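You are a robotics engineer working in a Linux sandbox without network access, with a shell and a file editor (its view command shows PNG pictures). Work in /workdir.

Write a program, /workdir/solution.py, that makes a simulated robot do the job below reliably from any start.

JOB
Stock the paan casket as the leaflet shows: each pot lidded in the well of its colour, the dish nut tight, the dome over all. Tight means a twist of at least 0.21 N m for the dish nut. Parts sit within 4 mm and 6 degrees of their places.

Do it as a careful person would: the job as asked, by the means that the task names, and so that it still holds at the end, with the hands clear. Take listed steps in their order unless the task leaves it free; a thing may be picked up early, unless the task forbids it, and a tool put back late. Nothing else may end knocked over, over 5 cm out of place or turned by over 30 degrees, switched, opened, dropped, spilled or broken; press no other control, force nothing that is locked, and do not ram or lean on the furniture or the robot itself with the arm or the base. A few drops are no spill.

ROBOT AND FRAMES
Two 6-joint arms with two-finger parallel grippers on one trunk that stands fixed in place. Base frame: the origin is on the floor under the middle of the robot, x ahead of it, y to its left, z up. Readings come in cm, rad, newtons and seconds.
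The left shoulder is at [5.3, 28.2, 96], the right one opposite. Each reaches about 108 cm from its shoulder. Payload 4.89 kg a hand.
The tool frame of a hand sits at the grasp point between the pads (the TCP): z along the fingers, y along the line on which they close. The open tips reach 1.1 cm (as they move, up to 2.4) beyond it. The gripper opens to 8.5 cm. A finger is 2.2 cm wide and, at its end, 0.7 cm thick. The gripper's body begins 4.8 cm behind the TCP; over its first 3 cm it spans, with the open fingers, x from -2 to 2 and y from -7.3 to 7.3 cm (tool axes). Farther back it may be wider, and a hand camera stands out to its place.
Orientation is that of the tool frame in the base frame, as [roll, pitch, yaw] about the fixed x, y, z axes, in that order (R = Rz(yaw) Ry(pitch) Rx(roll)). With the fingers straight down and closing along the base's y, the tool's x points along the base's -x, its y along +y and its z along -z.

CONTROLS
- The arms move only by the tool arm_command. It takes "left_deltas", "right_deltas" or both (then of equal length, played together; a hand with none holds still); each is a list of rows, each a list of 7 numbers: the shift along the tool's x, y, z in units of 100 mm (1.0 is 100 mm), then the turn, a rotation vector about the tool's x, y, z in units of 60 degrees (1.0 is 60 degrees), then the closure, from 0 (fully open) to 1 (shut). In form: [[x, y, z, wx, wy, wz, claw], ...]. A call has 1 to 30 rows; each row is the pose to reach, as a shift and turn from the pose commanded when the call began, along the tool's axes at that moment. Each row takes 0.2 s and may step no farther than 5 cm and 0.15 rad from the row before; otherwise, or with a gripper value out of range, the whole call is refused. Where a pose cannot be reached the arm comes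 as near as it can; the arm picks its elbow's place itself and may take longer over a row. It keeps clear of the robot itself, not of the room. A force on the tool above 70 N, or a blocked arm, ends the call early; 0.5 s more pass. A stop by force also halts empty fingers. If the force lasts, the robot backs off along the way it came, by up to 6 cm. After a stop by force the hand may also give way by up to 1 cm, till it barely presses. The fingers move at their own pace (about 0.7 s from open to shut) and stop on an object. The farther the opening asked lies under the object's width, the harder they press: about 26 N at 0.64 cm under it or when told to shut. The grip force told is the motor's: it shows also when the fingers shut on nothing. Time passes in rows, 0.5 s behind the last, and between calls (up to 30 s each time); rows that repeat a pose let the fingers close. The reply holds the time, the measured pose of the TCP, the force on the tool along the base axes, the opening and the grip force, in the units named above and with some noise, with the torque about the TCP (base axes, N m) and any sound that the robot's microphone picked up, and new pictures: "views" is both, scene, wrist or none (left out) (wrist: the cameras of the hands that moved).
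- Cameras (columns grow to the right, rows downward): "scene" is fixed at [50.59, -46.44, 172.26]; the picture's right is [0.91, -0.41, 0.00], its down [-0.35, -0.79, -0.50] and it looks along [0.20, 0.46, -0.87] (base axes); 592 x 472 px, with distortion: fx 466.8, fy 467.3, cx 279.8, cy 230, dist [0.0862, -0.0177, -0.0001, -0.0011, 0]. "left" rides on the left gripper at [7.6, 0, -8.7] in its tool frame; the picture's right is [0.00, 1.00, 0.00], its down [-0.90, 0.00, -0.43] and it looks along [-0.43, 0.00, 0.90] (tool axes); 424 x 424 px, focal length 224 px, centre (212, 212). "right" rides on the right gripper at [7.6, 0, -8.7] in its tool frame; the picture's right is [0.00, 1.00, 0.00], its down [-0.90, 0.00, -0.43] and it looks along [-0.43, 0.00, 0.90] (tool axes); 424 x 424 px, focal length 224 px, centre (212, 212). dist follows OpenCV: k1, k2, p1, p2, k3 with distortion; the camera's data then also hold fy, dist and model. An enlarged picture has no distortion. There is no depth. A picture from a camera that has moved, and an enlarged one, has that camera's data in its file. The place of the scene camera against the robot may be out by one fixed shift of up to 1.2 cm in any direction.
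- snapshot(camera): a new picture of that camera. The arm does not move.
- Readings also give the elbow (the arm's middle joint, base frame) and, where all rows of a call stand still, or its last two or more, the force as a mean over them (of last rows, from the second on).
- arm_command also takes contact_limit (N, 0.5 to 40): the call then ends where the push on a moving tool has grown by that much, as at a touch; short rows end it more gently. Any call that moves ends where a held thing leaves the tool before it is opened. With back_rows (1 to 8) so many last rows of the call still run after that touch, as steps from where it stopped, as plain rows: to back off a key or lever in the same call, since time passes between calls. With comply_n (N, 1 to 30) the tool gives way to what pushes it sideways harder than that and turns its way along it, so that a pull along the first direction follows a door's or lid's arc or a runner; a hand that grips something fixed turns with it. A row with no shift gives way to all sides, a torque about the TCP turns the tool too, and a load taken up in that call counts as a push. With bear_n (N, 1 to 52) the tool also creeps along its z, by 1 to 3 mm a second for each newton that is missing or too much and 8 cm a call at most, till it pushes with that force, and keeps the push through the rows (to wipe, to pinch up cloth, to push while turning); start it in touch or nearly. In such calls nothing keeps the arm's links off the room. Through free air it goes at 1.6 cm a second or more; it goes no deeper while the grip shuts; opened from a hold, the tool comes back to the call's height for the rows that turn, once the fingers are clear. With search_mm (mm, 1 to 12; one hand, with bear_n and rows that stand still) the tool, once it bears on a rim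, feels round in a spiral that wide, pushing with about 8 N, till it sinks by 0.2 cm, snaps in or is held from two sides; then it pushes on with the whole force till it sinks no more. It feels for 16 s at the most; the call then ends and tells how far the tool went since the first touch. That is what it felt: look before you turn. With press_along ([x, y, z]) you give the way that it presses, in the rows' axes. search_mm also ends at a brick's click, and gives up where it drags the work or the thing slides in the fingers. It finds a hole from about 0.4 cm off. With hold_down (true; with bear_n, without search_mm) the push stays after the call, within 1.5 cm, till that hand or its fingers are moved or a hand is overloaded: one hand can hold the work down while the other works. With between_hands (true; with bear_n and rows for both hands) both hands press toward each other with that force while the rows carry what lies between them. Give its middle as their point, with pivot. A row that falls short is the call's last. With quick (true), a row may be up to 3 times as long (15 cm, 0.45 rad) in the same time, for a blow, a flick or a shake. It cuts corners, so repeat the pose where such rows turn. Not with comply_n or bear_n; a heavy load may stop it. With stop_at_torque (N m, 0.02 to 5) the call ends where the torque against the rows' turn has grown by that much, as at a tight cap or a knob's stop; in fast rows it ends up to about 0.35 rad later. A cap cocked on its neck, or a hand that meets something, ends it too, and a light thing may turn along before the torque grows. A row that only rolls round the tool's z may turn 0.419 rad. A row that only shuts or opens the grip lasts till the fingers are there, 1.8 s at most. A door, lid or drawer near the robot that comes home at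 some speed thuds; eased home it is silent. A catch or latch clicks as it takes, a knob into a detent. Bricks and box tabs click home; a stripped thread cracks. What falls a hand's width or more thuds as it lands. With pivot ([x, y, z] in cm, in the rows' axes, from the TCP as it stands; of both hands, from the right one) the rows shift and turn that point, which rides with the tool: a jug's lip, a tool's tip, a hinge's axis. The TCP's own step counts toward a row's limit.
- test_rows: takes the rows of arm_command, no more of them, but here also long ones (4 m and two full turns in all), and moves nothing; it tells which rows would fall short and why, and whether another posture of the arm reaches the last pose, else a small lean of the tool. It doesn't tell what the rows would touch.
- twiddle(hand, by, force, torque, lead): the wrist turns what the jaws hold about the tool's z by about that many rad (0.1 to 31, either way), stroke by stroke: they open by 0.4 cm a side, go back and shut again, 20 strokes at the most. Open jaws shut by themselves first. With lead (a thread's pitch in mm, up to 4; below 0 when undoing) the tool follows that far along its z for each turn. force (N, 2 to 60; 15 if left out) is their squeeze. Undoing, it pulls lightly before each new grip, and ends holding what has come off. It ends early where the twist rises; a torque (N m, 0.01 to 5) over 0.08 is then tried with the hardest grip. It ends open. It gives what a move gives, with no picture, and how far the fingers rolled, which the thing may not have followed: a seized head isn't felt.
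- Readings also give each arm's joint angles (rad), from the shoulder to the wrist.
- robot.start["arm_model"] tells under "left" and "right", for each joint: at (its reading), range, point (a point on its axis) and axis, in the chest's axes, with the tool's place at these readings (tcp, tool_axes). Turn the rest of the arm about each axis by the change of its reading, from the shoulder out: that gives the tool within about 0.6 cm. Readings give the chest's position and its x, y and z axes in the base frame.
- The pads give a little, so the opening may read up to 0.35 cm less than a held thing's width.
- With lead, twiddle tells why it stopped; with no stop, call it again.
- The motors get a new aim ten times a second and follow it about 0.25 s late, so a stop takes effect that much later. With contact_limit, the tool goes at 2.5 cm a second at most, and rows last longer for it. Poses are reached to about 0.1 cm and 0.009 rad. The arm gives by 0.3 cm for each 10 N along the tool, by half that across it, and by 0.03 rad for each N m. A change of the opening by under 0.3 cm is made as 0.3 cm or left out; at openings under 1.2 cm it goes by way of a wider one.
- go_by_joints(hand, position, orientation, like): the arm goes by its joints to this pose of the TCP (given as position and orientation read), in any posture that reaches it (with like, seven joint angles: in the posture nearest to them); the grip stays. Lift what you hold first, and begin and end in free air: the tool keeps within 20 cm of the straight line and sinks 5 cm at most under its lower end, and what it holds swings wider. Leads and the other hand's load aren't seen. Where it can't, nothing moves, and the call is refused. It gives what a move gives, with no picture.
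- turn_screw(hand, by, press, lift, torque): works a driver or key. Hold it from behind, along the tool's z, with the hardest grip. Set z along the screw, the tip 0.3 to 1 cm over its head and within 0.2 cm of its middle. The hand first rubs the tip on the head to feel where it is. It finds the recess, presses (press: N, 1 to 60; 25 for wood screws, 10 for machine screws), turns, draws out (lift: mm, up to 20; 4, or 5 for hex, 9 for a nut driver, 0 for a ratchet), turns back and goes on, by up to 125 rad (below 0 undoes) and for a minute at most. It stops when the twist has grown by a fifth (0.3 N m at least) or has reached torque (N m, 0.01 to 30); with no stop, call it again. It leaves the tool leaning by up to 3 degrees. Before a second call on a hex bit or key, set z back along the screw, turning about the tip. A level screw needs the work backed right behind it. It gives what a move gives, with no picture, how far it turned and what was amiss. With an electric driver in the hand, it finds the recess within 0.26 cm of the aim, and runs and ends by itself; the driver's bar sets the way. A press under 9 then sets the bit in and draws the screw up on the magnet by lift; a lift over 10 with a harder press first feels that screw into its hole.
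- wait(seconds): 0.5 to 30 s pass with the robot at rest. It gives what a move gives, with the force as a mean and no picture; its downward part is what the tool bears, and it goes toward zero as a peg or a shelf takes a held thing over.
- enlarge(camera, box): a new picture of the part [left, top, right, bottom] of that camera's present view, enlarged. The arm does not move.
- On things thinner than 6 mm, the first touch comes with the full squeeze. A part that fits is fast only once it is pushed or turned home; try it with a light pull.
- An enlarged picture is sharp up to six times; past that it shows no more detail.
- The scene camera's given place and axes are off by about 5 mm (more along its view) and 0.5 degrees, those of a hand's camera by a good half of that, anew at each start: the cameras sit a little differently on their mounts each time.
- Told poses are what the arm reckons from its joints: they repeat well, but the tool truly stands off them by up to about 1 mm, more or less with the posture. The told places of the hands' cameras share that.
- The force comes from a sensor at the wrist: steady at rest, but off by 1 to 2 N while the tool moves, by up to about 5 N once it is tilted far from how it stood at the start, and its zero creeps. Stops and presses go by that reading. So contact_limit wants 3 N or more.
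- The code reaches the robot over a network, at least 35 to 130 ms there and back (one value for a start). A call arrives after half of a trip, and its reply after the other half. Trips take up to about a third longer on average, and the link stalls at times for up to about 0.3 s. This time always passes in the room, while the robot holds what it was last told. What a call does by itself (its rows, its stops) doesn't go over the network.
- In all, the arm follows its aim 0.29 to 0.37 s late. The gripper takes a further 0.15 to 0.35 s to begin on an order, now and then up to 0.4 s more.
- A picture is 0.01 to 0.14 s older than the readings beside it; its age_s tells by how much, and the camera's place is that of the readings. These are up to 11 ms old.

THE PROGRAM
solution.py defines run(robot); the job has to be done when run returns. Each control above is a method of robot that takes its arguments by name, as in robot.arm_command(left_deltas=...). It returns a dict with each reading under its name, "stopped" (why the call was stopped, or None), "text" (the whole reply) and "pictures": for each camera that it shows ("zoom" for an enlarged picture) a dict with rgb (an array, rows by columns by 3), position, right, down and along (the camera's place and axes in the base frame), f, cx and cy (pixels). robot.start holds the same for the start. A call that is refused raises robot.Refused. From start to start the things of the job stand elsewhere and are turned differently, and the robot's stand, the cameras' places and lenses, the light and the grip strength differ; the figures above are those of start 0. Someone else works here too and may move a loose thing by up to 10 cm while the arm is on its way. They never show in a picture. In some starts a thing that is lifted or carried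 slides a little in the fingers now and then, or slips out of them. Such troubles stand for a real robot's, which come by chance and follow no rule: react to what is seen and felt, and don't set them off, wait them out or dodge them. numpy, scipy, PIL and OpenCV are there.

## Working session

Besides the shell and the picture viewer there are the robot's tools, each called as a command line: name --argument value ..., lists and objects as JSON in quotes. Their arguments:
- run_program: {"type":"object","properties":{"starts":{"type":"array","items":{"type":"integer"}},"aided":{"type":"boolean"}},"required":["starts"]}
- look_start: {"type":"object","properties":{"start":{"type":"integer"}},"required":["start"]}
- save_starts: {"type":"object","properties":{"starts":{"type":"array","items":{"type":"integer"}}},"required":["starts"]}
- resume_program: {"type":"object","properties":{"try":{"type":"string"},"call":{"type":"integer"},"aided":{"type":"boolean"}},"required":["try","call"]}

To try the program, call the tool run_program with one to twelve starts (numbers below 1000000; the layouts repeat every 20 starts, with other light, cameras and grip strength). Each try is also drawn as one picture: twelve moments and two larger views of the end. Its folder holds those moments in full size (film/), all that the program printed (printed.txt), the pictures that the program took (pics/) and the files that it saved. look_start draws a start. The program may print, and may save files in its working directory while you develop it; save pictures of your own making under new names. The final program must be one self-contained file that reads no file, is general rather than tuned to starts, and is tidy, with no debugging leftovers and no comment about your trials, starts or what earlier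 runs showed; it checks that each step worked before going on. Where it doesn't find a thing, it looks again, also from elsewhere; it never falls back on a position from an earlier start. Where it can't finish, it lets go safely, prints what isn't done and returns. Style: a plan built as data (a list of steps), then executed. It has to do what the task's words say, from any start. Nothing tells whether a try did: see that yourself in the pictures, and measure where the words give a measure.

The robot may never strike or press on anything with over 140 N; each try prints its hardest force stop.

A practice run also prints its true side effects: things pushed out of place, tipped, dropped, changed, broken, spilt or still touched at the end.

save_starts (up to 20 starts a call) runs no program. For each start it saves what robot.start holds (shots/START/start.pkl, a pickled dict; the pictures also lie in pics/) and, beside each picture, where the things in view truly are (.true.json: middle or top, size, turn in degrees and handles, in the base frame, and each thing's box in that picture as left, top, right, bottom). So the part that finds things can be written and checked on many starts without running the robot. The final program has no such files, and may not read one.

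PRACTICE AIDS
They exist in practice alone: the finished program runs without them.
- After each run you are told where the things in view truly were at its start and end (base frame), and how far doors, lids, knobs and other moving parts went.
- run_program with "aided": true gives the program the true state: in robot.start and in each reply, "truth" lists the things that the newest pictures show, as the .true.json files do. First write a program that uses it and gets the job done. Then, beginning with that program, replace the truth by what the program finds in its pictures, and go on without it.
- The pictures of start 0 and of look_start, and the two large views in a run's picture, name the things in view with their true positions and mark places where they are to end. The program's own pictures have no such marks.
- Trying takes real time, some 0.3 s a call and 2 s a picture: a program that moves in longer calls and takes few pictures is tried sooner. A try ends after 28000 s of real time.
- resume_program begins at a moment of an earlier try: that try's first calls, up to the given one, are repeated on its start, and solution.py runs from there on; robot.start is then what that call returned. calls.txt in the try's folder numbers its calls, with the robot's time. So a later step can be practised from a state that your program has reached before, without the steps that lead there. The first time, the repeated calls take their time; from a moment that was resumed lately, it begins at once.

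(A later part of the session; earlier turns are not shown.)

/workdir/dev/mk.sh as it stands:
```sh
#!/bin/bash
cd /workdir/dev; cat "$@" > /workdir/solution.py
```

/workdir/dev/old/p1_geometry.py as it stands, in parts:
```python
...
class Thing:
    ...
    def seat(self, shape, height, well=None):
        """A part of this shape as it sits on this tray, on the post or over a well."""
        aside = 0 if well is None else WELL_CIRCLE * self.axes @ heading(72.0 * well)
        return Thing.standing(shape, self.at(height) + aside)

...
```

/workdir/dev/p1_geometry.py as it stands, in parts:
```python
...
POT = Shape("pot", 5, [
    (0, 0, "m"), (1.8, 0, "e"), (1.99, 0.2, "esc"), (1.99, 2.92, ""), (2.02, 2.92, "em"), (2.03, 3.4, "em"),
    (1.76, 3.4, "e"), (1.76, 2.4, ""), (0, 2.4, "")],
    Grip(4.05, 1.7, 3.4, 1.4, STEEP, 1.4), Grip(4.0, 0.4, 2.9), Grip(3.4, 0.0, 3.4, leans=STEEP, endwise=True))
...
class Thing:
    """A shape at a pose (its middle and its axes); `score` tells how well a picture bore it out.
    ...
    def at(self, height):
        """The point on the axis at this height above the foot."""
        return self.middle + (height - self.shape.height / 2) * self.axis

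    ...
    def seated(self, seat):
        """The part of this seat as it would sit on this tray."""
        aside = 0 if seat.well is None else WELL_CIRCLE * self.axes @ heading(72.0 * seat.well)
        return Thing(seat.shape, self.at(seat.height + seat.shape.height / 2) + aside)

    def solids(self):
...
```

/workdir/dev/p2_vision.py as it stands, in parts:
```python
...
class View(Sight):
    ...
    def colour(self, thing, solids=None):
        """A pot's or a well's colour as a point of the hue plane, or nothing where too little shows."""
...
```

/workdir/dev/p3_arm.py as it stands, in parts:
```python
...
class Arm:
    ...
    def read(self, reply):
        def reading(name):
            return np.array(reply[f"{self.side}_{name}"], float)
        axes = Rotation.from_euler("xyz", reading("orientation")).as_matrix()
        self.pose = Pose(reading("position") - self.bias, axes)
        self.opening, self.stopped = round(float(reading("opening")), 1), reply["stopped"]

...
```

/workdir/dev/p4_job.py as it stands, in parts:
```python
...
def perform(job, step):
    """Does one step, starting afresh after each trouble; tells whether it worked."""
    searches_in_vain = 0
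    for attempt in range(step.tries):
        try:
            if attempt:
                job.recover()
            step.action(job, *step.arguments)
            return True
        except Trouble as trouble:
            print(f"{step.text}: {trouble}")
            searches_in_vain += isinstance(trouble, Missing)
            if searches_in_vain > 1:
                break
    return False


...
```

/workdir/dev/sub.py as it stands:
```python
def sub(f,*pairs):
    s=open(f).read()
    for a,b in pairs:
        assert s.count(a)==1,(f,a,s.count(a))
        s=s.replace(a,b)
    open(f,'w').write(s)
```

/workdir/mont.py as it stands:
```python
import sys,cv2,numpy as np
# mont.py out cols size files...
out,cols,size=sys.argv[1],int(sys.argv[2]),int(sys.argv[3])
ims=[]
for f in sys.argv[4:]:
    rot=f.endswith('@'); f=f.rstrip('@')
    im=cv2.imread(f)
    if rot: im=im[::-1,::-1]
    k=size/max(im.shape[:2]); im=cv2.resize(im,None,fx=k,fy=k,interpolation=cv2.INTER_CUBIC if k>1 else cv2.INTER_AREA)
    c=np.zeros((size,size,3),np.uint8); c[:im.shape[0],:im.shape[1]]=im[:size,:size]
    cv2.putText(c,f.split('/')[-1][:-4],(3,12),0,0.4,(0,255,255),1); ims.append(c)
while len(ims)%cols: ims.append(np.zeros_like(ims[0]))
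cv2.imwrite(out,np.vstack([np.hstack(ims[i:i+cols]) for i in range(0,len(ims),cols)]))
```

View /workdir/runs/028_start2011/film.png

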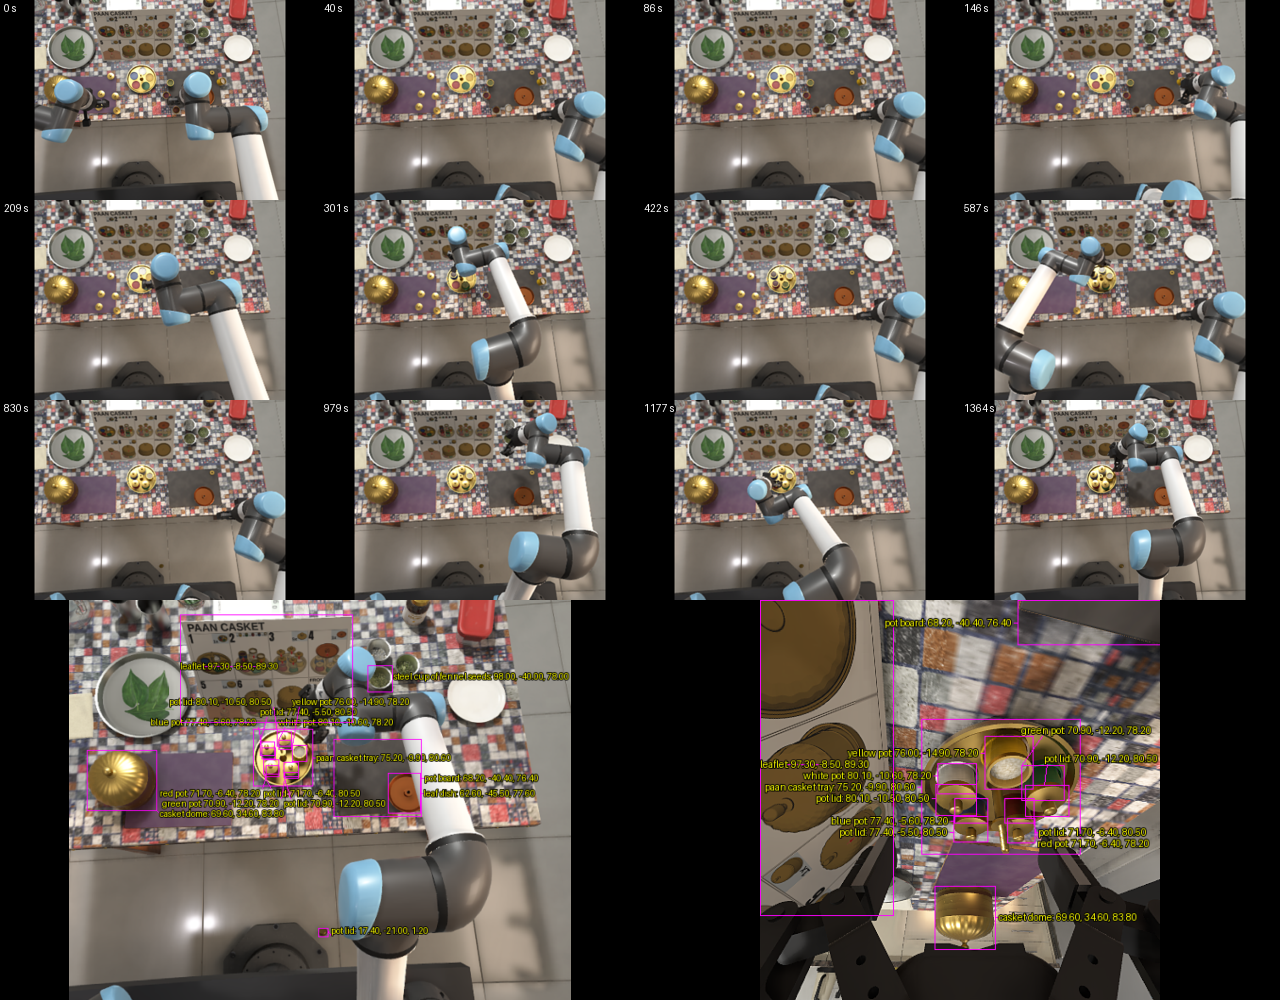

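```bash
cd /workdir/dev; for s in 2013 2017 2018; do R=/workdir/runs/028_start$s; n=$(grep -n "TROUBLE" $R/log.txt | head -1 | cut -d: -f1); echo == $s; sed -n "$((n-8)),$((n+16))p" $R/log.txt | grep -v "cand\|cpu [0-9.]*$" | sed 's/ c\[[^]]*\]//g; s/  */ /g' | cut -c1-190; done; ./mk.sh p1_geometry.py p2_vision.py p3_arm.py p4_job.py; awk 'length>120' ../solution.py; wc -l ../solution.py; python -m pyflakes ../solution.py 2>&1 | head
```

```text
== 2013
 348.2 #118 > pick <pot [ 63.08 -36.6 78.47] t0 s0.85> {right ([ 63.08 -36.6 80.43] yaw-23 lean0) w4.0 lean0 bite2.0} seat:pot0
 357.3 #122 look right <pot [ 63.07 -36.65 78.44] t0 s0.81> moved [-0.01 -0.05 -0.03] 
 363.5 #124 . arm_command [[contact_limit 6]] [63.03, -36.61, 82.19] F [0.8, 0.2, 0.3] T [-0.02, 0.12, 0.01] o 5.4 
 366.6 #125 . arm_command [[contact_limit 3.50]] [63.05, -36.58, 80.36] F [0.0, 0.6, -0.1] T [-0.07, -0.02, 0.01] o 5.4 
 368.2 #126 opening 0.00 -> 0.0
 369.7 #127 opening 5.45 -> 5.5
 369.7 #127 TROUBLE the fingers didn't close on a part 4.05 cm wide
 369.7 #127 > recover
 373.2 #128 > find_tray
 386.5 #132 look right <tray [75.35 4.98 80.64] t0 s0.75> moved [ 0.01 0.01 -0.01] 
 386.5 #132 > changes
 390.2 #134 changed [[ 71.14 -34.8 78.57] [ 68.34 -34.2 78.57] [ 70.94 -31.8 78.57] [ 62.94 -36.8 78.57] [ 69.34 -37. 78.57]] truth []
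 390.2 #139 > inspect <pot [ 70.6 -34.1 78.55] t0 s0.82>
 402.2 #141 = <pot [ 70.76 -34.1 78.46] t0 s0.84> 
 402.2 #141 > pick <pot [ 70.76 -34.1 78.46] t0 s0.84> {right ([ 70.76 -34.1 80.42] yaw-5 lean0) w4.0 lean0 bite2.0} seat:pot0
 411.1 #145 look right <pot [ 70.71 -34.13 78.44] t0 s0.84> moved [-0.05 -0.03 -0.02] 
== 2017
 407.3 #184 > pick <lid [67.72 28.83 78.05] t1 s0.78> {left ([67.72 28.83 80.51] yaw0 lean0) w1.3 lean0 bite1.0} seat:lid1
 421.1 #189 look left <lid [67.71 28.84 78.04] t1 s0.79> moved [-0.02 0. -0.01] 
 427.1 #191 . arm_command [[contact_limit 6]] [67.78, 28.8, 82.34] F [0.2, 0.2, -0.1] T [-0.06, 0.05, -0.01] o 2.71 
 430.2 #192 . arm_command [[contact_limit 3.50]] [67.76, 28.81, 80.55] F [-0.5, 0.6, -0.1] T [-0.1, -0.06, -0.01] o 2.71 
 431.7 #193 opening 0.00 -> 0.0
 433.2 #194 opening 2.74 -> 2.7
 433.2 #194 TROUBLE the fingers didn't close on a part 1.34 cm wide
 433.2 #194 > recover
 436.7 #195 > find_tray
 458.6 #200 look right <tray [76. 9.03 80.85] t0 s0.66> moved [ 0.1 0.08 -0.1 ] 
 458.6 #200 > changes
 467.9 #203 changed [[64.54 36.12 78.17] [67.34 28.52 78.17] [65.34 38.92 78.17] [61.74 35.32 78.17] [65.34 33.32 78.17]] truth []
 467.9 #208 > inspect <lid [64.71 36.48 78.09] t0 s0.73>
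 477.7 #210 = <lid [64.69 36.47 78.08] t1 s0.76> 
 477.7 #210 > pick <lid [64.69 36.47 78.08] t1 s0.76> {left ([64.69 36.47 80.55] yaw8 lean0) w1.3 lean0 bite1.0} seat:lid1
== 2018
 160.3 #62 = <pot [ 87.12 -41.56 78.35] t25 s0.73> 
 160.3 #62 > inspect <nut [ 79.74 -44.39 77.04] t3 s0.49>
 163.9 #64 = <nut [ 79.62 -44.29 77.52] t0 s0.70> 
 163.9 #64 STEP put each pot into the well of its colour
 163.9 #64 > slide_tray [81.44 3.04 80.39]
 174.2 #67 look left <tray [85.32 4.14 80.52] t0 s0.10> moved [-1.81 1.12 -0.25] 
 174.2 #67 TROUBLE the tray isn't where it was
 174.2 #67 > recover
 174.2 #67 > find_tray
 190.9 #73 look right <tray [86.36 -4.48 80.81] t0 s0.78> moved [ 0.01 0.01 -0.04] 
 190.9 #73 > slide_tray [82.44 1.04 80.39]
 194.3 #75 look right <tray [86.39 -4.5 80.77] t0 s0.80> moved [ 0.04 -0.02 -0.04] 
 200.4 #77 . arm_command [[contact_limit 6]] [86.42, -4.52, 85.41] F [-0.6, -0.3, 0.5] T [0.02, -0.07, 0.0] o 3.59 
 203.4 #78 . arm_command [[contact_limit 3.50]] [86.48, -4.58, 83.54] F [-0.5, 0.0, -0.3] T [-0.01, -0.04, 0.0] o 3.59 
 204.7 #79 opening 0.00 -> 2.2
 208.8 #80 . arm_command [[contact_limit 25]] [82.48, 0.97, 83.22] F [0.5, -0.6, -3.0] T [0.0, 0.0, 0.01] o 2.17 
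 210.1 #81 opening 3.58 -> 3.6
 213.2 #83 look right <tray [82.56 1. 80.75] t0 s0.81> moved [ 0.15 0. -0.02] 
1904 ../solution.py
python3.13: No module named pyflakes
```

```bash
cd /workdir/dev; cat > /tmp/e.py <<'EOF'
from sub import sub
sub('p1_geometry.py',
('''        return Thing(seat.shape, self.at(seat.height + seat.shape.height / 2) + aside)
''','''        colour = self.colour[seat.well] if seat.shape is POT and self.colour is not None else None
        return Thing(seat.shape, self.at(seat.height + seat.shape.height / 2) + aside, colour=colour)
'''))
sub('p4_job.py',
('''        except Trouble as trouble:
            print(f"{step.text}: {trouble}")
''','''        except Exception as trouble:    # whatever went wrong, a part may still be in the fingers
            print(f"{step.text}: {trouble}")
'''))
EOF
PYTHONPATH=. ./py /tmp/e.py; ./mk.sh p1_geometry.py p2_vision.py p3_arm.py p4_job.py; awk 'length>120' ../solution.py; cat > /tmp/unused.py <<'EOF'
import ast,re,collections
src=open('/workdir/solution.py').read(); tree=ast.parse(src)
words=collections.Counter(re.findall(r'[A-Za-z_]\w*',src))
names=set()
for n in ast.walk(tree):
    if isinstance(n,(ast.FunctionDef,ast.ClassDef)): names.add(n.name)
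    if isinstance(n,ast.Name) and isinstance(n.ctx,ast.Store): names.add(n.id)
    if isinstance(n,ast.Attribute) and isinstance(n.ctx,ast.Store): names.add(n.attr)
    if isinstance(n,ast.alias): names.add(n.asname or n.name)
print('used once:',[n for n in names if words[n]<2])
for f in ast.walk(tree):
    if isinstance(f,ast.FunctionDef):
        loads={n.id for n in ast.walk(f) if isinstance(n,ast.Name) and isinstance(n.ctx,ast.Load)}
        st={n.id for n in ast.walk(f) if isinstance(n,ast.Name) and isinstance(n.ctx,ast.Store)}|{a.arg for a in f.args.args}
        if st-loads-{'_','self'}: print(f.name,st-loads-{'_','self'})
EOF
./py /tmp/unused.py; grep -n "open(\|print(\|truth\|pickle\|imwrite\|sleep" ../solution.py; cp ../solution.py /workdir/dev/old/final_candidate1.py
```

```text
used once: []
1891:            print(f"{step.text}: {trouble}")
1902:            print("not done:", "; ".join(left.text for left in PLAN[number:-1]))
1905:    print("the casket is stocked and closed")
```

run_program --starts '[3000,3001,3002,3003,3004,3005,3006,3007,3008,3009]'

```text
start 3000: the program ran to its end; ended at 1092 s after 416 calls; force stops 0; side effects: none; picture: runs/029_start3000/film.png
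truly, at the start (base frame, cm): paan casket tray middle [86.5, 9.2, 80.6], turned 96.0 degrees; white pot middle [69.9, -15.7, 78.5], turned -97.0 degrees; pot lid middle [67.6, 38.9, 78.0], turned -81.0 degrees; blue pot middle [68.7, -34.4, 78.5], turned -3.0 degrees; pot lid middle [77.8, 24.2, 77.7], turned -139.0 degrees; red pot middle [75.7, -22.7, 78.5], turned -155.0 degrees; pot lid middle [75.3, 33.8, 78.0], turned 73.0 degrees; green pot middle [82.7, -7.0, 78.5], turned -91.0 degrees; pot lid middle [86.3, 24.8, 77.8], turned -178.0 degrees; yellow pot middle [70.0, -27.1, 78.5], turned -82.0 degrees; pot lid middle [85.4, 40.0, 78.0], turned 91.0 degrees; leaf dish middle [88.1, -20.5, 77.5], turned 167.0 degrees; casket dome middle [76.5, 55.0, 83.8], turned -109.0 degrees; dish nut middle [81.9, -36.0, 77.5], turned 143.0 degrees; pot board middle [76.9, -22.4, 76.4], turned -82.0 degrees; dome board middle [78.4, 40.3, 76.4], turned -87.0 degrees
truly, at the end (base frame, cm): paan casket tray middle [82.8, 9.5, 80.6], turned 84.0 degrees; white pot middle [77.9, 10.1, 78.2], turned -99.0 degrees; pot lid middle [81.9, 14.4, 80.5], turned -125.0 degrees; pot lid middle [78.0, 10.2, 80.5], turned -87.0 degrees; pot lid middle [87.0, 11.9, 80.5], turned 53.0 degrees; green pot middle [87.0, 11.9, 78.2], turned -91.0 degrees; yellow pot middle [81.8, 14.4, 78.2], turned 4.0 degrees; leaf dish middle [82.7, 9.5, 83.2], turned -176.0 degrees; casket dome middle [82.8, 9.5, 83.5], turned -144.0 degrees; dish nut middle [82.8, 9.5, 84.7], turned 160.0 degrees
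the casket is stocked and closed

start 3001: the program ran to its end; ended at 1907 s after 572 calls; force stops 0; side effects: none; picture: runs/029_start3001/film.png
truly, at the start (base frame, cm): paan casket tray middle [86.9, 5.9, 80.6], turned -15.0 degrees; white pot middle [88.4, -36.8, 78.5], turned -104.0 degrees; pot lid middle [65.2, 40.9, 77.8], turned -108.0 degrees; blue pot middle [66.8, -38.9, 78.2], turned -119.0 degrees; pot lid middle [71.4, 20.8, 77.8], turned -145.0 degrees; red pot middle [73.6, -10.7, 78.2], turned -60.0 degrees; pot lid middle [77.6, 30.3, 78.0], turned -87.0 degrees; green pot middle [84.2, -16.8, 78.5], turned -2.0 degrees; pot lid middle [88.4, 25.6, 78.0], turned -87.0 degrees; yellow pot middle [67.9, -20.9, 78.3], turned 166.0 degrees; pot lid middle [85.0, 31.7, 78.0], turned -87.0 degrees; leaf dish middle [83.8, -27.1, 77.6], turned -92.0 degrees; casket dome middle [82.8, 51.6, 83.6], turned 5.0 degrees; dish nut middle [86.0, -10.2, 77.3], turned -2.0 degrees; pot board middle [79.5, -27.0, 76.4], turned -92.0 degrees; dome board middle [77.2, 36.8, 76.4], turned -87.0 degrees
truly, at the end (base frame, cm): paan casket tray middle [79.2, 4.9, 80.6], turned -21.0 degrees; white pot middle [81.0, 9.4, 78.2], turned -46.0 degrees; pot lid middle [75.2, 2.3, 80.5], turned -127.0 degrees; blue pot middle [75.4, 8.0, 78.2], turned -123.0 degrees; red pot middle [75.1, 2.2, 78.2], turned -115.0 degrees; pot lid middle [80.9, 9.5, 80.5], turned -64.0 degrees; pot lid middle [75.3, 8.0, 80.5], turned -108.0 degrees; leaf dish middle [79.2, 4.9, 83.2], turned -76.0 degrees; casket dome middle [79.2, 4.9, 83.5], turned -42.0 degrees; dish nut middle [79.2, 4.9, 84.7], turned -8.0 degrees
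put each pot into the well of its colour: the tray isn't where it was
put the dome over all: the lift was stopped (stopped in row 11 (left hand): the held thing left the tool; the commanded pose is now the measured one)
the casket is stocked and closed

start 3002: the program ran to its end; ended at 989 s after 402 calls; force stops 0; side effects: none; picture: runs/029_start3002/film.png
truly, at the start (base frame, cm): paan casket tray middle [79.3, 6.3, 80.6], turned -87.0 degrees; white pot middle [66.8, -11.3, 78.5], turned 135.0 degrees; pot lid middle [68.8, 19.4, 77.7], turned 172.0 degrees; blue pot middle [70.7, -35.2, 78.5], turned 146.0 degrees; pot lid middle [88.1, 35.5, 78.0], turned -156.0 degrees; red pot middle [74.5, -9.1, 78.5], turned 12.0 degrees; pot lid middle [80.4, 28.6, 78.0], turned -88.0 degrees; green pot middle [88.6, -11.9, 78.2], turned 33.0 degrees; pot lid middle [87.5, 21.3, 78.0], turned 4.0 degrees; yellow pot middle [67.1, -18.9, 78.5], turned 36.0 degrees; pot lid middle [68.5, 29.0, 77.8], turned 78.0 degrees; leaf dish middle [83.7, -28.0, 77.6], turned -93.0 degrees; casket dome middle [76.8, 50.9, 83.8], turned -72.0 degrees; dish nut middle [85.5, -37.9, 77.5], turned -64.0 degrees; dome board middle [80.2, 35.1, 76.4], turned -88.0 degrees; pot board middle [76.0, -23.8, 76.4], turned -93.0 degrees
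truly, at the end (base frame, cm): paan casket tray middle [79.2, 6.2, 80.6], turned -96.0 degrees; blue pot middle [81.3, 10.7, 78.2], turned -142.0 degrees; red pot middle [75.6, 9.5, 78.2], turned -30.0 degrees; pot lid middle [81.3, 10.6, 80.5], turned -68.0 degrees; green pot middle [74.9, 3.7, 78.2], turned 64.0 degrees; pot lid middle [75.5, 9.5, 80.5], turned -19.0 degrees; pot lid middle [74.9, 3.8, 80.5], turned 59.0 degrees; leaf dish middle [79.2, 6.2, 83.2], turned -79.0 degrees; casket dome middle [79.2, 6.2, 83.5], turned -105.0 degrees; dish nut middle [79.2, 6.2, 84.7], turned -62.0 degrees
the casket is stocked and closed

start 3003: the program ran to its end; ended at 1088 s after 422 calls; force stops 0; side effects: none; picture: runs/029_start3003/film.png
truly, at the start (base frame, cm): paan casket tray middle [90.0, 12.3, 80.6], turned -179.0 degrees; white pot middle [92.3, -4.6, 78.3], turned -139.0 degrees; pot lid middle [70.1, 37.5, 77.8], turned 67.0 degrees; blue pot middle [75.3, -32.6, 78.3], turned 152.0 degrees; pot lid middle [73.0, 25.9, 78.0], turned 131.0 degrees; red pot middle [76.3, -12.4, 78.5], turned -93.0 degrees; pot lid middle [92.1, 31.5, 78.0], turned 7.0 degrees; green pot middle [84.6, -10.2, 78.5], turned -84.0 degrees; pot lid middle [82.7, 40.0, 78.0], turned 19.0 degrees; yellow pot middle [79.8, -18.0, 78.5], turned -160.0 degrees; pot lid middle [94.3, 45.4, 77.7], turned -29.0 degrees; leaf dish middle [90.2, -20.7, 77.6], turned -84.0 degrees; casket dome middle [78.6, 53.3, 83.8], turned -173.0 degrees; dish nut middle [86.9, -33.6, 77.5], turned 161.0 degrees; pot board middle [86.0, -21.2, 76.4], turned -84.0 degrees; dome board middle [82.0, 40.0, 76.4], turned -90.0 degrees
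truly, at the end (base frame, cm): paan casket tray middle [86.3, 12.0, 80.6], turned 160.0 degrees; pot lid middle [81.3, 12.1, 80.5], turned 33.0 degrees; pot lid middle [84.7, 16.8, 80.5], turned 105.0 degrees; red pot middle [90.3, 14.7, 78.2], turned -86.0 degrees; pot lid middle [90.2, 14.7, 80.5], turned -6.0 degrees; green pot middle [84.8, 16.7, 78.2], turned -7.0 degrees; yellow pot middle [81.4, 12.1, 78.2], turned -140.0 degrees; leaf dish middle [86.2, 12.0, 83.2], turned -63.0 degrees; casket dome middle [86.2, 12.0, 83.5], turned 156.0 degrees; dish nut middle [86.3, 12.0, 84.7], turned 159.0 degrees
the casket is stocked and closed

start 3004: the program ran to its end; ended at 1322 s after 500 calls; force stops 0; side effects: none; picture: runs/029_start3004/film.png
truly, at the start (base frame, cm): paan casket tray middle [82.3, -1.1, 80.6], turned -21.0 degrees; white pot middle [70.7, -37.7, 78.5], turned 78.0 degrees; pot lid middle [69.4, 45.0, 78.0], turned 7.0 degrees; blue pot middle [78.1, -18.3, 78.5], turned 63.0 degrees; pot lid middle [67.3, 20.1, 78.0], turned -13.0 degrees; red pot middle [71.7, -21.3, 78.5], turned 96.0 degrees; pot lid middle [77.2, 25.6, 78.0], turned -88.0 degrees; green pot middle [85.1, -39.6, 78.5], turned -172.0 degrees; pot lid middle [82.8, 16.2, 77.7], turned 85.0 degrees; yellow pot middle [66.9, -44.8, 78.3], turned -146.0 degrees; pot lid middle [84.7, 26.9, 78.0], turned -88.0 degrees; leaf dish middle [81.4, -30.8, 77.6], turned -84.0 degrees; casket dome middle [81.2, 38.0, 83.8], turned -87.0 degrees; dish nut middle [80.3, -42.2, 77.5], turned -170.0 degrees; dome board middle [77.0, 32.1, 76.4], turned -88.0 degrees; pot board middle [77.2, -31.3, 76.4], turned -84.0 degrees
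truly, at the end (base frame, cm): paan casket tray middle [82.3, -1.0, 80.6], turned -26.0 degrees; white pot middle [84.4, 3.4, 78.2], turned 135.0 degrees; pot lid middle [84.3, 3.4, 80.5], turned 26.0 degrees; blue pot middle [78.7, 2.4, 78.2], turned -3.0 degrees; pot lid middle [78.7, 2.4, 80.5], turned -34.0 degrees; red pot middle [78.0, -3.3, 78.2], turned 103.0 degrees; pot lid middle [78.0, -3.3, 80.5], turned 167.0 degrees; leaf dish middle [82.2, -1.1, 83.2], turned -52.0 degrees; casket dome middle [82.3, -1.1, 83.5], turned -116.0 degrees; dish nut middle [82.3, -1.0, 84.7], turned 125.0 degrees
screw the nut on tight: the right arm fell short of its goal (stopped in row 6 (right hand): the held thing left the tool; the commanded pose is now the measured one)
screw the nut on tight: the lift was stopped (stopped in row 13 (right hand): the held thing left the tool; the commanded pose is now the measured one)
the casket is stocked and closed

start 3005: the program ran to its end; ended at 1050 s after 416 calls; force stops 0; side effects: none; picture: runs/029_start3005/film.png
truly, at the start (base frame, cm): paan casket tray middle [87.4, -3.6, 80.6], turned 3.0 degrees; white pot middle [76.5, -24.4, 78.5], turned -161.0 degrees; pot lid middle [71.0, 21.5, 78.0], turned -94.0 degrees; blue pot middle [68.4, -25.8, 78.5], turned 53.0 degrees; pot lid middle [73.5, 14.8, 78.0], turned -94.0 degrees; red pot middle [84.7, -20.1, 78.5], turned 55.0 degrees; pot lid middle [88.6, 31.5, 78.0], turned 9.0 degrees; green pot middle [85.4, -47.1, 78.5], turned 33.0 degrees; pot lid middle [66.0, 11.5, 77.7], turned -1.0 degrees; yellow pot middle [72.1, -36.5, 78.5], turned 147.0 degrees; pot lid middle [79.0, 13.2, 78.0], turned 83.0 degrees; leaf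 dish middle [87.5, -33.2, 77.6], turned 89.0 degrees; casket dome middle [73.3, 35.6, 83.8], turned 148.0 degrees; dish nut middle [76.5, -44.3, 77.5], turned -162.0 degrees; dome board middle [78.8, 26.4, 76.4], turned -94.0 degrees; pot board middle [78.6, -34.5, 76.4], turned -93.0 degrees
truly, at the end (base frame, cm): paan casket tray middle [84.7, -3.8, 80.6], turned -6.0 degrees; white pot middle [85.2, 1.0, 78.2], turned -95.0 degrees; pot lid middle [81.4, -7.4, 80.5], turned -145.0 degrees; blue pot middle [80.2, -1.9, 78.2], turned 41.0 degrees; pot lid middle [85.2, 1.1, 80.5], turned -133.0 degrees; red pot middle [81.4, -7.5, 78.2], turned 112.0 degrees; pot lid middle [80.2, -1.8, 80.5], turned 57.0 degrees; leaf dish middle [84.6, -3.8, 83.2], turned 100.0 degrees; casket dome middle [84.7, -3.8, 83.5], turned 120.0 degrees; dish nut middle [84.7, -3.8, 84.7], turned -160.0 degrees
the casket is stocked and closed

start 3006: the program ran to its end; ended at 1102 s after 437 calls; force stops 0; side effects: none; picture: runs/029_start3006/film.png
truly, at the start (base frame, cm): paan casket tray middle [77.2, -6.1, 80.6], turned -155.0 degrees; white pot middle [71.9, -25.7, 78.5], turned 172.0 degrees; pot lid middle [60.3, 22.7, 77.7], turned 38.0 degrees; blue pot middle [64.1, -42.2, 78.5], turned -83.0 degrees; pot lid middle [69.3, 12.7, 78.0], turned -171.0 degrees; red pot middle [82.5, -24.0, 78.5], turned -47.0 degrees; pot lid middle [78.9, 21.7, 78.0], turned -135.0 degrees; green pot middle [64.1, -22.6, 78.5], turned -52.0 degrees; pot lid middle [77.1, 13.1, 78.0], turned 81.0 degrees; yellow pot middle [73.7, -46.9, 78.5], turned -86.0 degrees; pot lid middle [84.5, 34.2, 77.8], turned 34.0 degrees; leaf dish middle [78.1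, -36.4, 77.6], turned -94.0 degrees; casket dome middle [68.0, 40.5, 83.7], turned -180.0 degrees; dish nut middle [83.6, -50.1, 77.5], turned 131.0 degrees; pot board middle [73.8, -36.1, 76.4], turned -94.0 degrees; dome board middle [72.5, 26.8, 76.4], turned -92.0 degrees
truly, at the end (base frame, cm): paan casket tray middle [77.1, -6.1, 80.6], turned -165.0 degrees; pot lid middle [72.9, -8.8, 80.5], turned 26.0 degrees; pot lid middle [78.8, -1.4, 80.5], turned 137.0 degrees; red pot middle [78.8, -1.4, 78.2], turned -160.0 degrees; pot lid middle [73.1, -3.1, 80.5], turned -168.0 degrees; green pot middle [73.2, -3.0, 78.2], turned -111.0 degrees; yellow pot middle [72.9, -8.8, 78.2], turned -52.0 degrees; leaf dish middle [77.1, -6.1, 83.2], turned -80.0 degrees; casket dome middle [77.0, -6.1, 83.5], turned 149.0 degrees; dish nut middle [77.1, -6.1, 84.7], turned 149.0 degrees; pot board middle [73.8, -36.1, 76.4], turned -94.0 degrees
put each pot into the well of its colour: the fingers didn't close on a part 4.05 cm wide
the casket is stocked and closed

start 3007: the program ran to its end; ended at 1119 s after 433 calls; force stops 0; side effects: none; picture: runs/029_start3007/film.png
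truly, at the start (base frame, cm): paan casket tray middle [92.5, 3.8, 80.6], turned 4.0 degrees; white pot middle [69.8, -31.8, 78.2], turned -77.0 degrees; pot lid middle [76.5, 46.1, 78.0], turned -14.0 degrees; blue pot middle [92.9, -36.0, 78.5], turned -116.0 degrees; pot lid middle [71.5, 32.3, 77.8], turned -65.0 degrees; red pot middle [90.2, -9.2, 78.3], turned -105.0 degrees; pot lid middle [84.8, 24.2, 78.0], turned -164.0 degrees; green pot middle [77.0, -13.5, 78.5], turned 117.0 degrees; pot lid middle [93.3, 26.5, 78.0], turned 34.0 degrees; yellow pot middle [76.4, -30.5, 78.5], turned 87.0 degrees; pot lid middle [87.1, 36.8, 78.0], turned -136.0 degrees; leaf dish middle [86.3, -25.0, 77.6], turned -90.0 degrees; casket dome middle [89.2, 50.1, 83.8], turned 92.0 degrees; dish nut middle [83.7, -33.8, 77.5], turned 89.0 degrees; pot board middle [82.0, -25.0, 76.4], turned -90.0 degrees
truly, at the end (base frame, cm): paan casket tray middle [90.0, 4.4, 80.6], turned 1.0 degrees; white pot middle [90.0, 9.4, 78.2], turned -167.0 degrees; pot lid middle [90.0, 9.3, 80.5], turned -72.0 degrees; blue pot middle [85.3, 5.9, 78.2], turned -114.0 degrees; red pot middle [87.2, 0.5, 78.2], turned -124.0 degrees; pot lid middle [94.7, 6.0, 80.5], turned 173.0 degrees; yellow pot middle [94.7, 6.0, 78.2], turned 123.0 degrees; pot lid middle [85.3, 5.9, 80.5], turned 156.0 degrees; leaf dish middle [90.1, 4.4, 83.2], turned -61.0 degrees; casket dome middle [90.0, 4.3, 83.5], turned 50.0 degrees; dish nut middle [90.0, 4.4, 84.7], turned 102.0 degrees
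the casket is stocked and closed

start 3008: the program ran to its end; ended at 1030 s after 413 calls; force stops 0; side effects: none; picture: runs/029_start3008/film.png
truly, at the start (base frame, cm): paan casket tray middle [82.3, -11.7, 80.6], turned -107.0 degrees; white pot middle [87.9, -56.4, 78.3], turned 123.0 degrees; pot lid middle [68.9, 15.5, 78.0], turned -94.0 degrees; blue pot middle [74.4, -55.9, 78.5], turned -141.0 degrees; pot lid middle [68.4, 6.6, 78.0], turned 47.0 degrees; red pot middle [66.0, -38.9, 78.3], turned 121.0 degrees; pot lid middle [75.1, 16.5, 78.0], turned -80.0 degrees; green pot middle [85.8, -29.4, 78.5], turned -110.0 degrees; pot lid middle [85.9, 5.2, 78.0], turned 174.0 degrees; yellow pot middle [70.8, -45.2, 78.5], turned -87.0 degrees; pot lid middle [83.9, 14.5, 78.0], turned -94.0 degrees; leaf dish middle [88.2, -42.7, 77.6], turned -78.0 degrees; casket dome middle [81.8, 36.8, 83.7], turned 105.0 degrees; dish nut middle [82.0, -54.5, 77.5], turned 26.0 degrees; dome board middle [76.8, 20.5, 76.4], turned -94.0 degrees
truly, at the end (base frame, cm): paan casket tray middle [79.6, -11.9, 80.6], turned -115.0 degrees; pot lid middle [77.2, -7.6, 80.5], turned -113.0 degrees; blue pot middle [82.9, -8.3, 78.2], turned -87.0 degrees; pot lid middle [82.9, -8.3, 80.5], turned 7.0 degrees; red pot middle [77.2, -7.6, 78.2], turned -121.0 degrees; pot lid middle [74.8, -12.7, 80.5], turned -104.0 degrees; green pot middle [74.7, -12.8, 78.2], turned -99.0 degrees; leaf dish middle [79.6, -11.9, 83.2], turned -50.0 degrees; casket dome middle [79.5, -11.8, 83.5], turned 70.0 degrees; dish nut middle [79.6, -11.9, 84.7], turned 41.0 degrees; pot board middle [78.0, -41.1, 76.4], turned -87.0 degrees
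the casket is stocked and closed

start 3009: the program ran to its end; ended at 1254 s after 493 calls; force stops 0; side effects: none; picture: runs/029_start3009/film.png
truly, at the start (base frame, cm): paan casket tray middle [88.1, 1.8, 80.6], turned 17.0 degrees; white pot middle [73.0, -25.0, 78.5], turned -172.0 degrees; pot lid middle [69.2, 26.6, 78.0], turned -93.0 degrees; blue pot middle [79.0, -44.9, 78.5], turned 111.0 degrees; pot lid middle [70.5, 16.2, 77.8], turned 21.0 degrees; red pot middle [87.0, -20.1, 78.5], turned 123.0 degrees; pot lid middle [76.6, 25.2, 78.0], turned -93.0 degrees; green pot middle [78.4, -18.7, 78.5], turned 104.0 degrees; pot lid middle [80.8, 19.5, 78.0], turned -93.0 degrees; yellow pot middle [68.8, -17.2, 78.3], turned -20.0 degrees; pot lid middle [85.2, 28.0, 78.0], turned -48.0 degrees; leaf dish middle [84.2, -30.9, 77.6], turned -82.0 degrees; casket dome middle [71.5, 46.2, 83.6], turned -41.0 degrees; dish nut middle [72.4, -36.9, 77.5], turned 20.0 degrees; pot board middle [79.9, -31.5, 76.4], turned -82.0 degrees; dome board middle [77.0, 31.7, 76.4], turned -93.0 degrees
truly, at the end (base frame, cm): paan casket tray middle [84.2, 1.6, 80.6], turned 5.0 degrees; white pot middle [83.8, 6.5, 78.2], turned -175.0 degrees; pot lid middle [83.8, 6.4, 80.5], turned -136.0 degrees; blue pot middle [79.4, 2.7, 78.2], turned 125.0 degrees; pot lid middle [81.7, -2.7, 80.5], turned 41.0 degrees; red pot middle [81.7, -2.6, 78.2], turned -169.0 degrees; pot lid middle [79.4, 2.7, 80.5], turned -113.0 degrees; yellow pot middle [88.7, 3.5, 78.2], turned -99.0 degrees; leaf dish middle [84.1, 1.6, 83.2], turned -73.0 degrees; casket dome middle [84.2, 1.6, 83.5], turned -70.0 degrees; dish nut middle [84.2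, 1.6, 84.7], turned 21.0 degrees
put each pot into the well of its colour: the right arm fell short of its goal (stopped in row 6 (right hand): the held thing left the tool; the commanded pose is now the measured one)
the casket is stocked and closed
```

```bash
cd /workdir/dev; cat > /tmp/chk.py <<'EOF'
# for each try: the enlarged tray picture taken last before the dish goes on
import glob,os,sys,json,cv2,numpy as np
from util import load
ims=[]
for d in sorted(glob.glob('/workdir/runs/%s_start*'%sys.argv[1])):
    fs=sorted(glob.glob(d+'/pics/*_zoom.png'),key=lambda f:int(os.path.basename(f).split('_')[0]))
    best=None
    for f in fs[len(fs)//4:]:
        im=cv2.imread(f); h=cv2.cvtColor(cv2.GaussianBlur(im,(0,0),1.5),cv2.COLOR_BGR2HSV).astype(int)
        H,S,V=h[...,0]*2,h[...,1],h[...,2]; c=np.zeros(H.shape,bool); c[40:-40,40:-40]=True
        ok=(S>130)&(V>35)&c
        r=(ok&((H<12)|(H>340))).mean(); g=(ok&(H>120)&(H<175)).mean(); b=(ok&(H>200)&(H<245)).mean()
        s=min(r,g,b)
        if best is None or s>best[0]: best=(s,f,im)
    im=cv2.resize(best[2][::-1,::-1],(400,400)); im=np.clip(im*(110/im.mean()),0,255).astype(np.uint8)
    cv2.putText(im,d[-4:]+' '+os.path.basename(best[1]),(3,16),0,0.55,(0,255,255),2); ims.append(im)
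cv2.imwrite('/tmp/m.png',np.vstack([np.hstack(ims[:5]),np.hstack(ims[5:10])]))
EOF
PYTHONPATH=. ./py /tmp/chk.py 029; grep -c twiddle /workdir/runs/029_start*/calls.txt; cmp /workdir/solution.py /workdir/runs/029_start3000/solution.py && echo same
```

```text
/workdir/runs/029_start3000/calls.txt:3
/workdir/runs/029_start3001/calls.txt:3
/workdir/runs/029_start3002/calls.txt:3
/workdir/runs/029_start3003/calls.txt:3
/workdir/runs/029_start3004/calls.txt:3
/workdir/runs/029_start3005/calls.txt:3
/workdir/runs/029_start3006/calls.txt:3
/workdir/runs/029_start3007/calls.txt:3
/workdir/runs/029_start3008/calls.txt:3
/workdir/runs/029_start3009/calls.txt:3
sameTraceback (most recent call last):
  File "/tmp/chk.py", line 2, in <module>
    import glob,os,sys,json,cv2,numpy as np
ModuleNotFoundError: No module named 'cv2'
```

View /tmp/m.png

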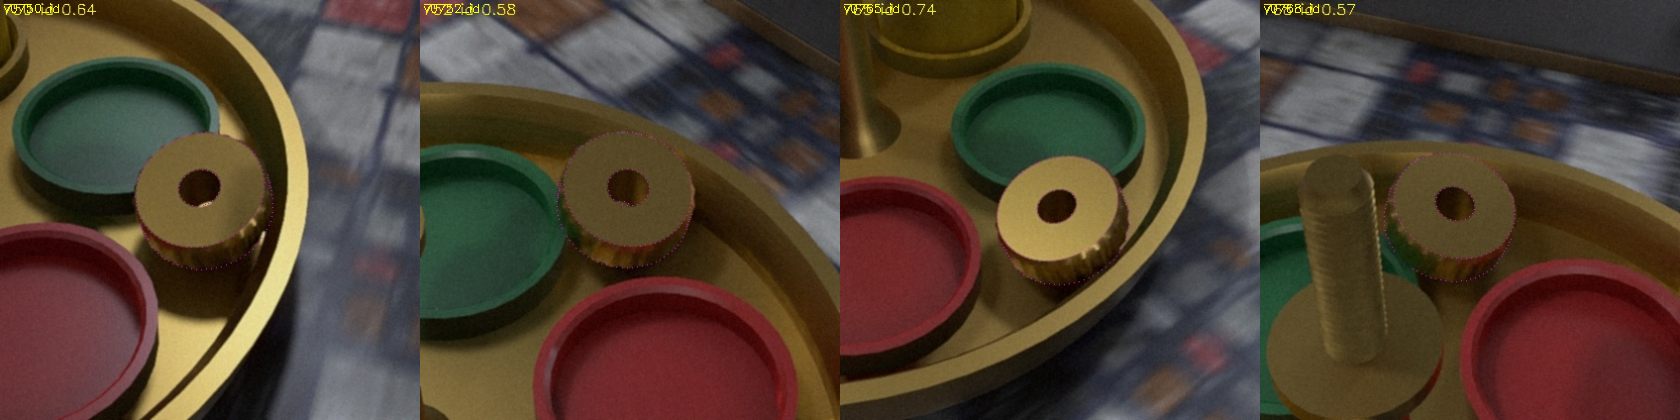

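View /workdir/runs/029_start3001/film.png

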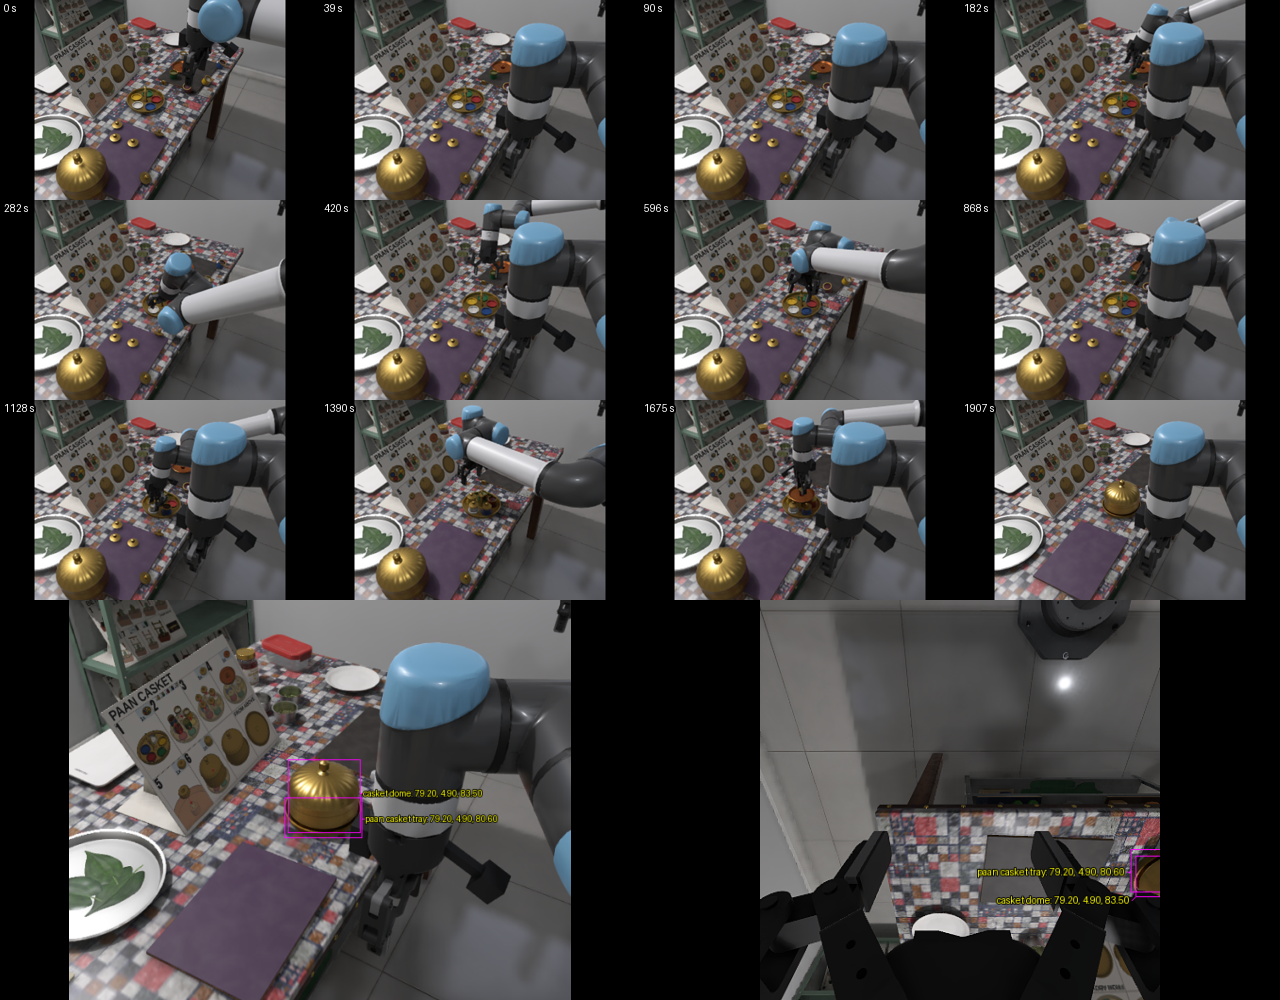

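```bash
cd /workdir/dev; cat py; ./py /tmp/chk.py 029; awk '$2>150 && $2<1000' /workdir/runs/029_start3001/calls.txt | awk '{printf "%s:%s%s ", $1,int($2),substr($4,1,1)}'; echo; ls /workdir/runs/029_start3001/pics | grep png | sed -n 28,110p | tr '\n' ' '
```

```text
#!/bin/bash
cd /workdir/dev; export OMP_NUM_THREADS=1 OPENBLAS_NUM_THREADS=1 PYTHONPATH=$PYTHONPATH:/workdir/dev; exec python "$@"
51:150a 52:150e 53:156a 54:156e 55:159a 56:159e 57:162a 58:162e 59:168a 60:172a 61:172e 62:181a 63:181e 64:191a 65:191e 66:202a 67:203a 68:203e 69:223a 70:226a 71:226e 72:245a 73:245e 74:254a 75:254e 76:259a 77:259e 78:269a 79:272a 80:272e 81:282a 82:282e 83:292a 84:292e 85:304a 86:306a 87:310a 88:310e 89:321a 90:321e 91:333a 92:334a 93:334e 94:345a 95:345e 96:357a 97:361a 98:361e 99:373a 100:375a 101:375e 102:386a 103:386e 104:397a 105:399a 106:404a 107:404e 108:416a 109:420a 110:420e 111:443a 112:443e 113:466a 114:466e 115:478a 116:482a 117:482e 118:494a 119:495e 120:506a 121:511a 122:511e 123:533a 124:534e 125:543a 126:544a 127:544e 128:554a 129:554e 130:565a 131:565e 132:577a 133:578a 134:578e 135:590a 136:595a 137:595e 138:618a 139:618e 140:637a 141:639a 142:639e 143:662a 144:662e 145:685a 146:686e 147:698a 148:701a 149:701e 150:713a 151:716a 152:716e 153:726a 154:726e 155:738a 156:739e 157:750a 158:750e 159:761a 160:761e 161:772a 162:772e 163:784a 164:788a 165:788e 166:796a 167:799a 168:799e 169:806a 170:806e 171:817a 172:817e 173:829a 174:834a 175:834e 176:845a 177:845e 178:857a 179:857e 180:868a 181:868e 182:880a 183:881e 184:888a 185:889a 186:893a 187:894e 188:899a 189:899e 190:911a 191:914a 192:914e 193:924a 194:924e 195:936a 196:941a 197:941e 198:951a 199:951e 200:958a 201:963a 202:963e 203:969a 204:973a 205:973s 206:979a 207:979e 208:985a 209:985s 210:988a 211:988e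 212:990a 213:994a 214:997a 215:999a 
076_zoom.png 080_zoom.png 083_zoom.png 086_zoom.png 090_zoom.png 094_zoom.png 097_zoom.png 099_zoom.png 102_zoom.png 105_zoom.png 108_zoom.png 110_zoom.png 115_zoom.png 118_zoom.png 121_zoom.png 124_zoom.png 127_zoom.png 131_zoom.png 133_zoom.png 138_zoom.png 142_zoom.png 145_zoom.png 147_zoom.png 151_zoom.png 153_zoom.png 157_zoom.png 160_zoom.png 163_zoom.png 165_zoom.png 168_zoom.png 171_zoom.png 174_zoom.png 177_zoom.png 181_zoom.png 183_zoom.png 186_zoom.png 189_zoom.png 192_zoom.png 195_zoom.png 197_zoom.png 199_zoom.png 201_zoom.png 204_zoom.png 207_zoom.png 210_zoom.png 212_zoom.png 215_zoom.png 218_zoom.png 220_zoom.png 222_zoom.png 225_zoom.png 227_zoom.png 231_zoom.png 233_zoom.png 237_zoom.png 239_zoom.png 242_zoom.png 244_zoom.png 248_zoom.png 251_right.png 253_zoom.png 255_right.png 257_zoom.png 263_zoom.png 265_zoom.png 266_zoom.png 268_zoom.png 272_zoom.png 273_zoom.png 277_zoom.png 278_zoom.png 280_right.png 282_zoom.png 288_zoom.png 291_zoom.png 292_zoom.png 294_zoom.png 298_zoom.png 299_zoom.png 303_zoom.png 304_zoom.png 307_right.png 309_zoom.png 
```

```bash
cd /workdir/dev; cp /tmp/m.png /tmp/colours.png; P=/workdir/runs/029_start3001/pics; ./py ../mont.py /tmp/m2.png 10 190 $(ls $P/*.png | grep -v "/000_" | sed -n '11,90p')
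```

```text
(no output)
```

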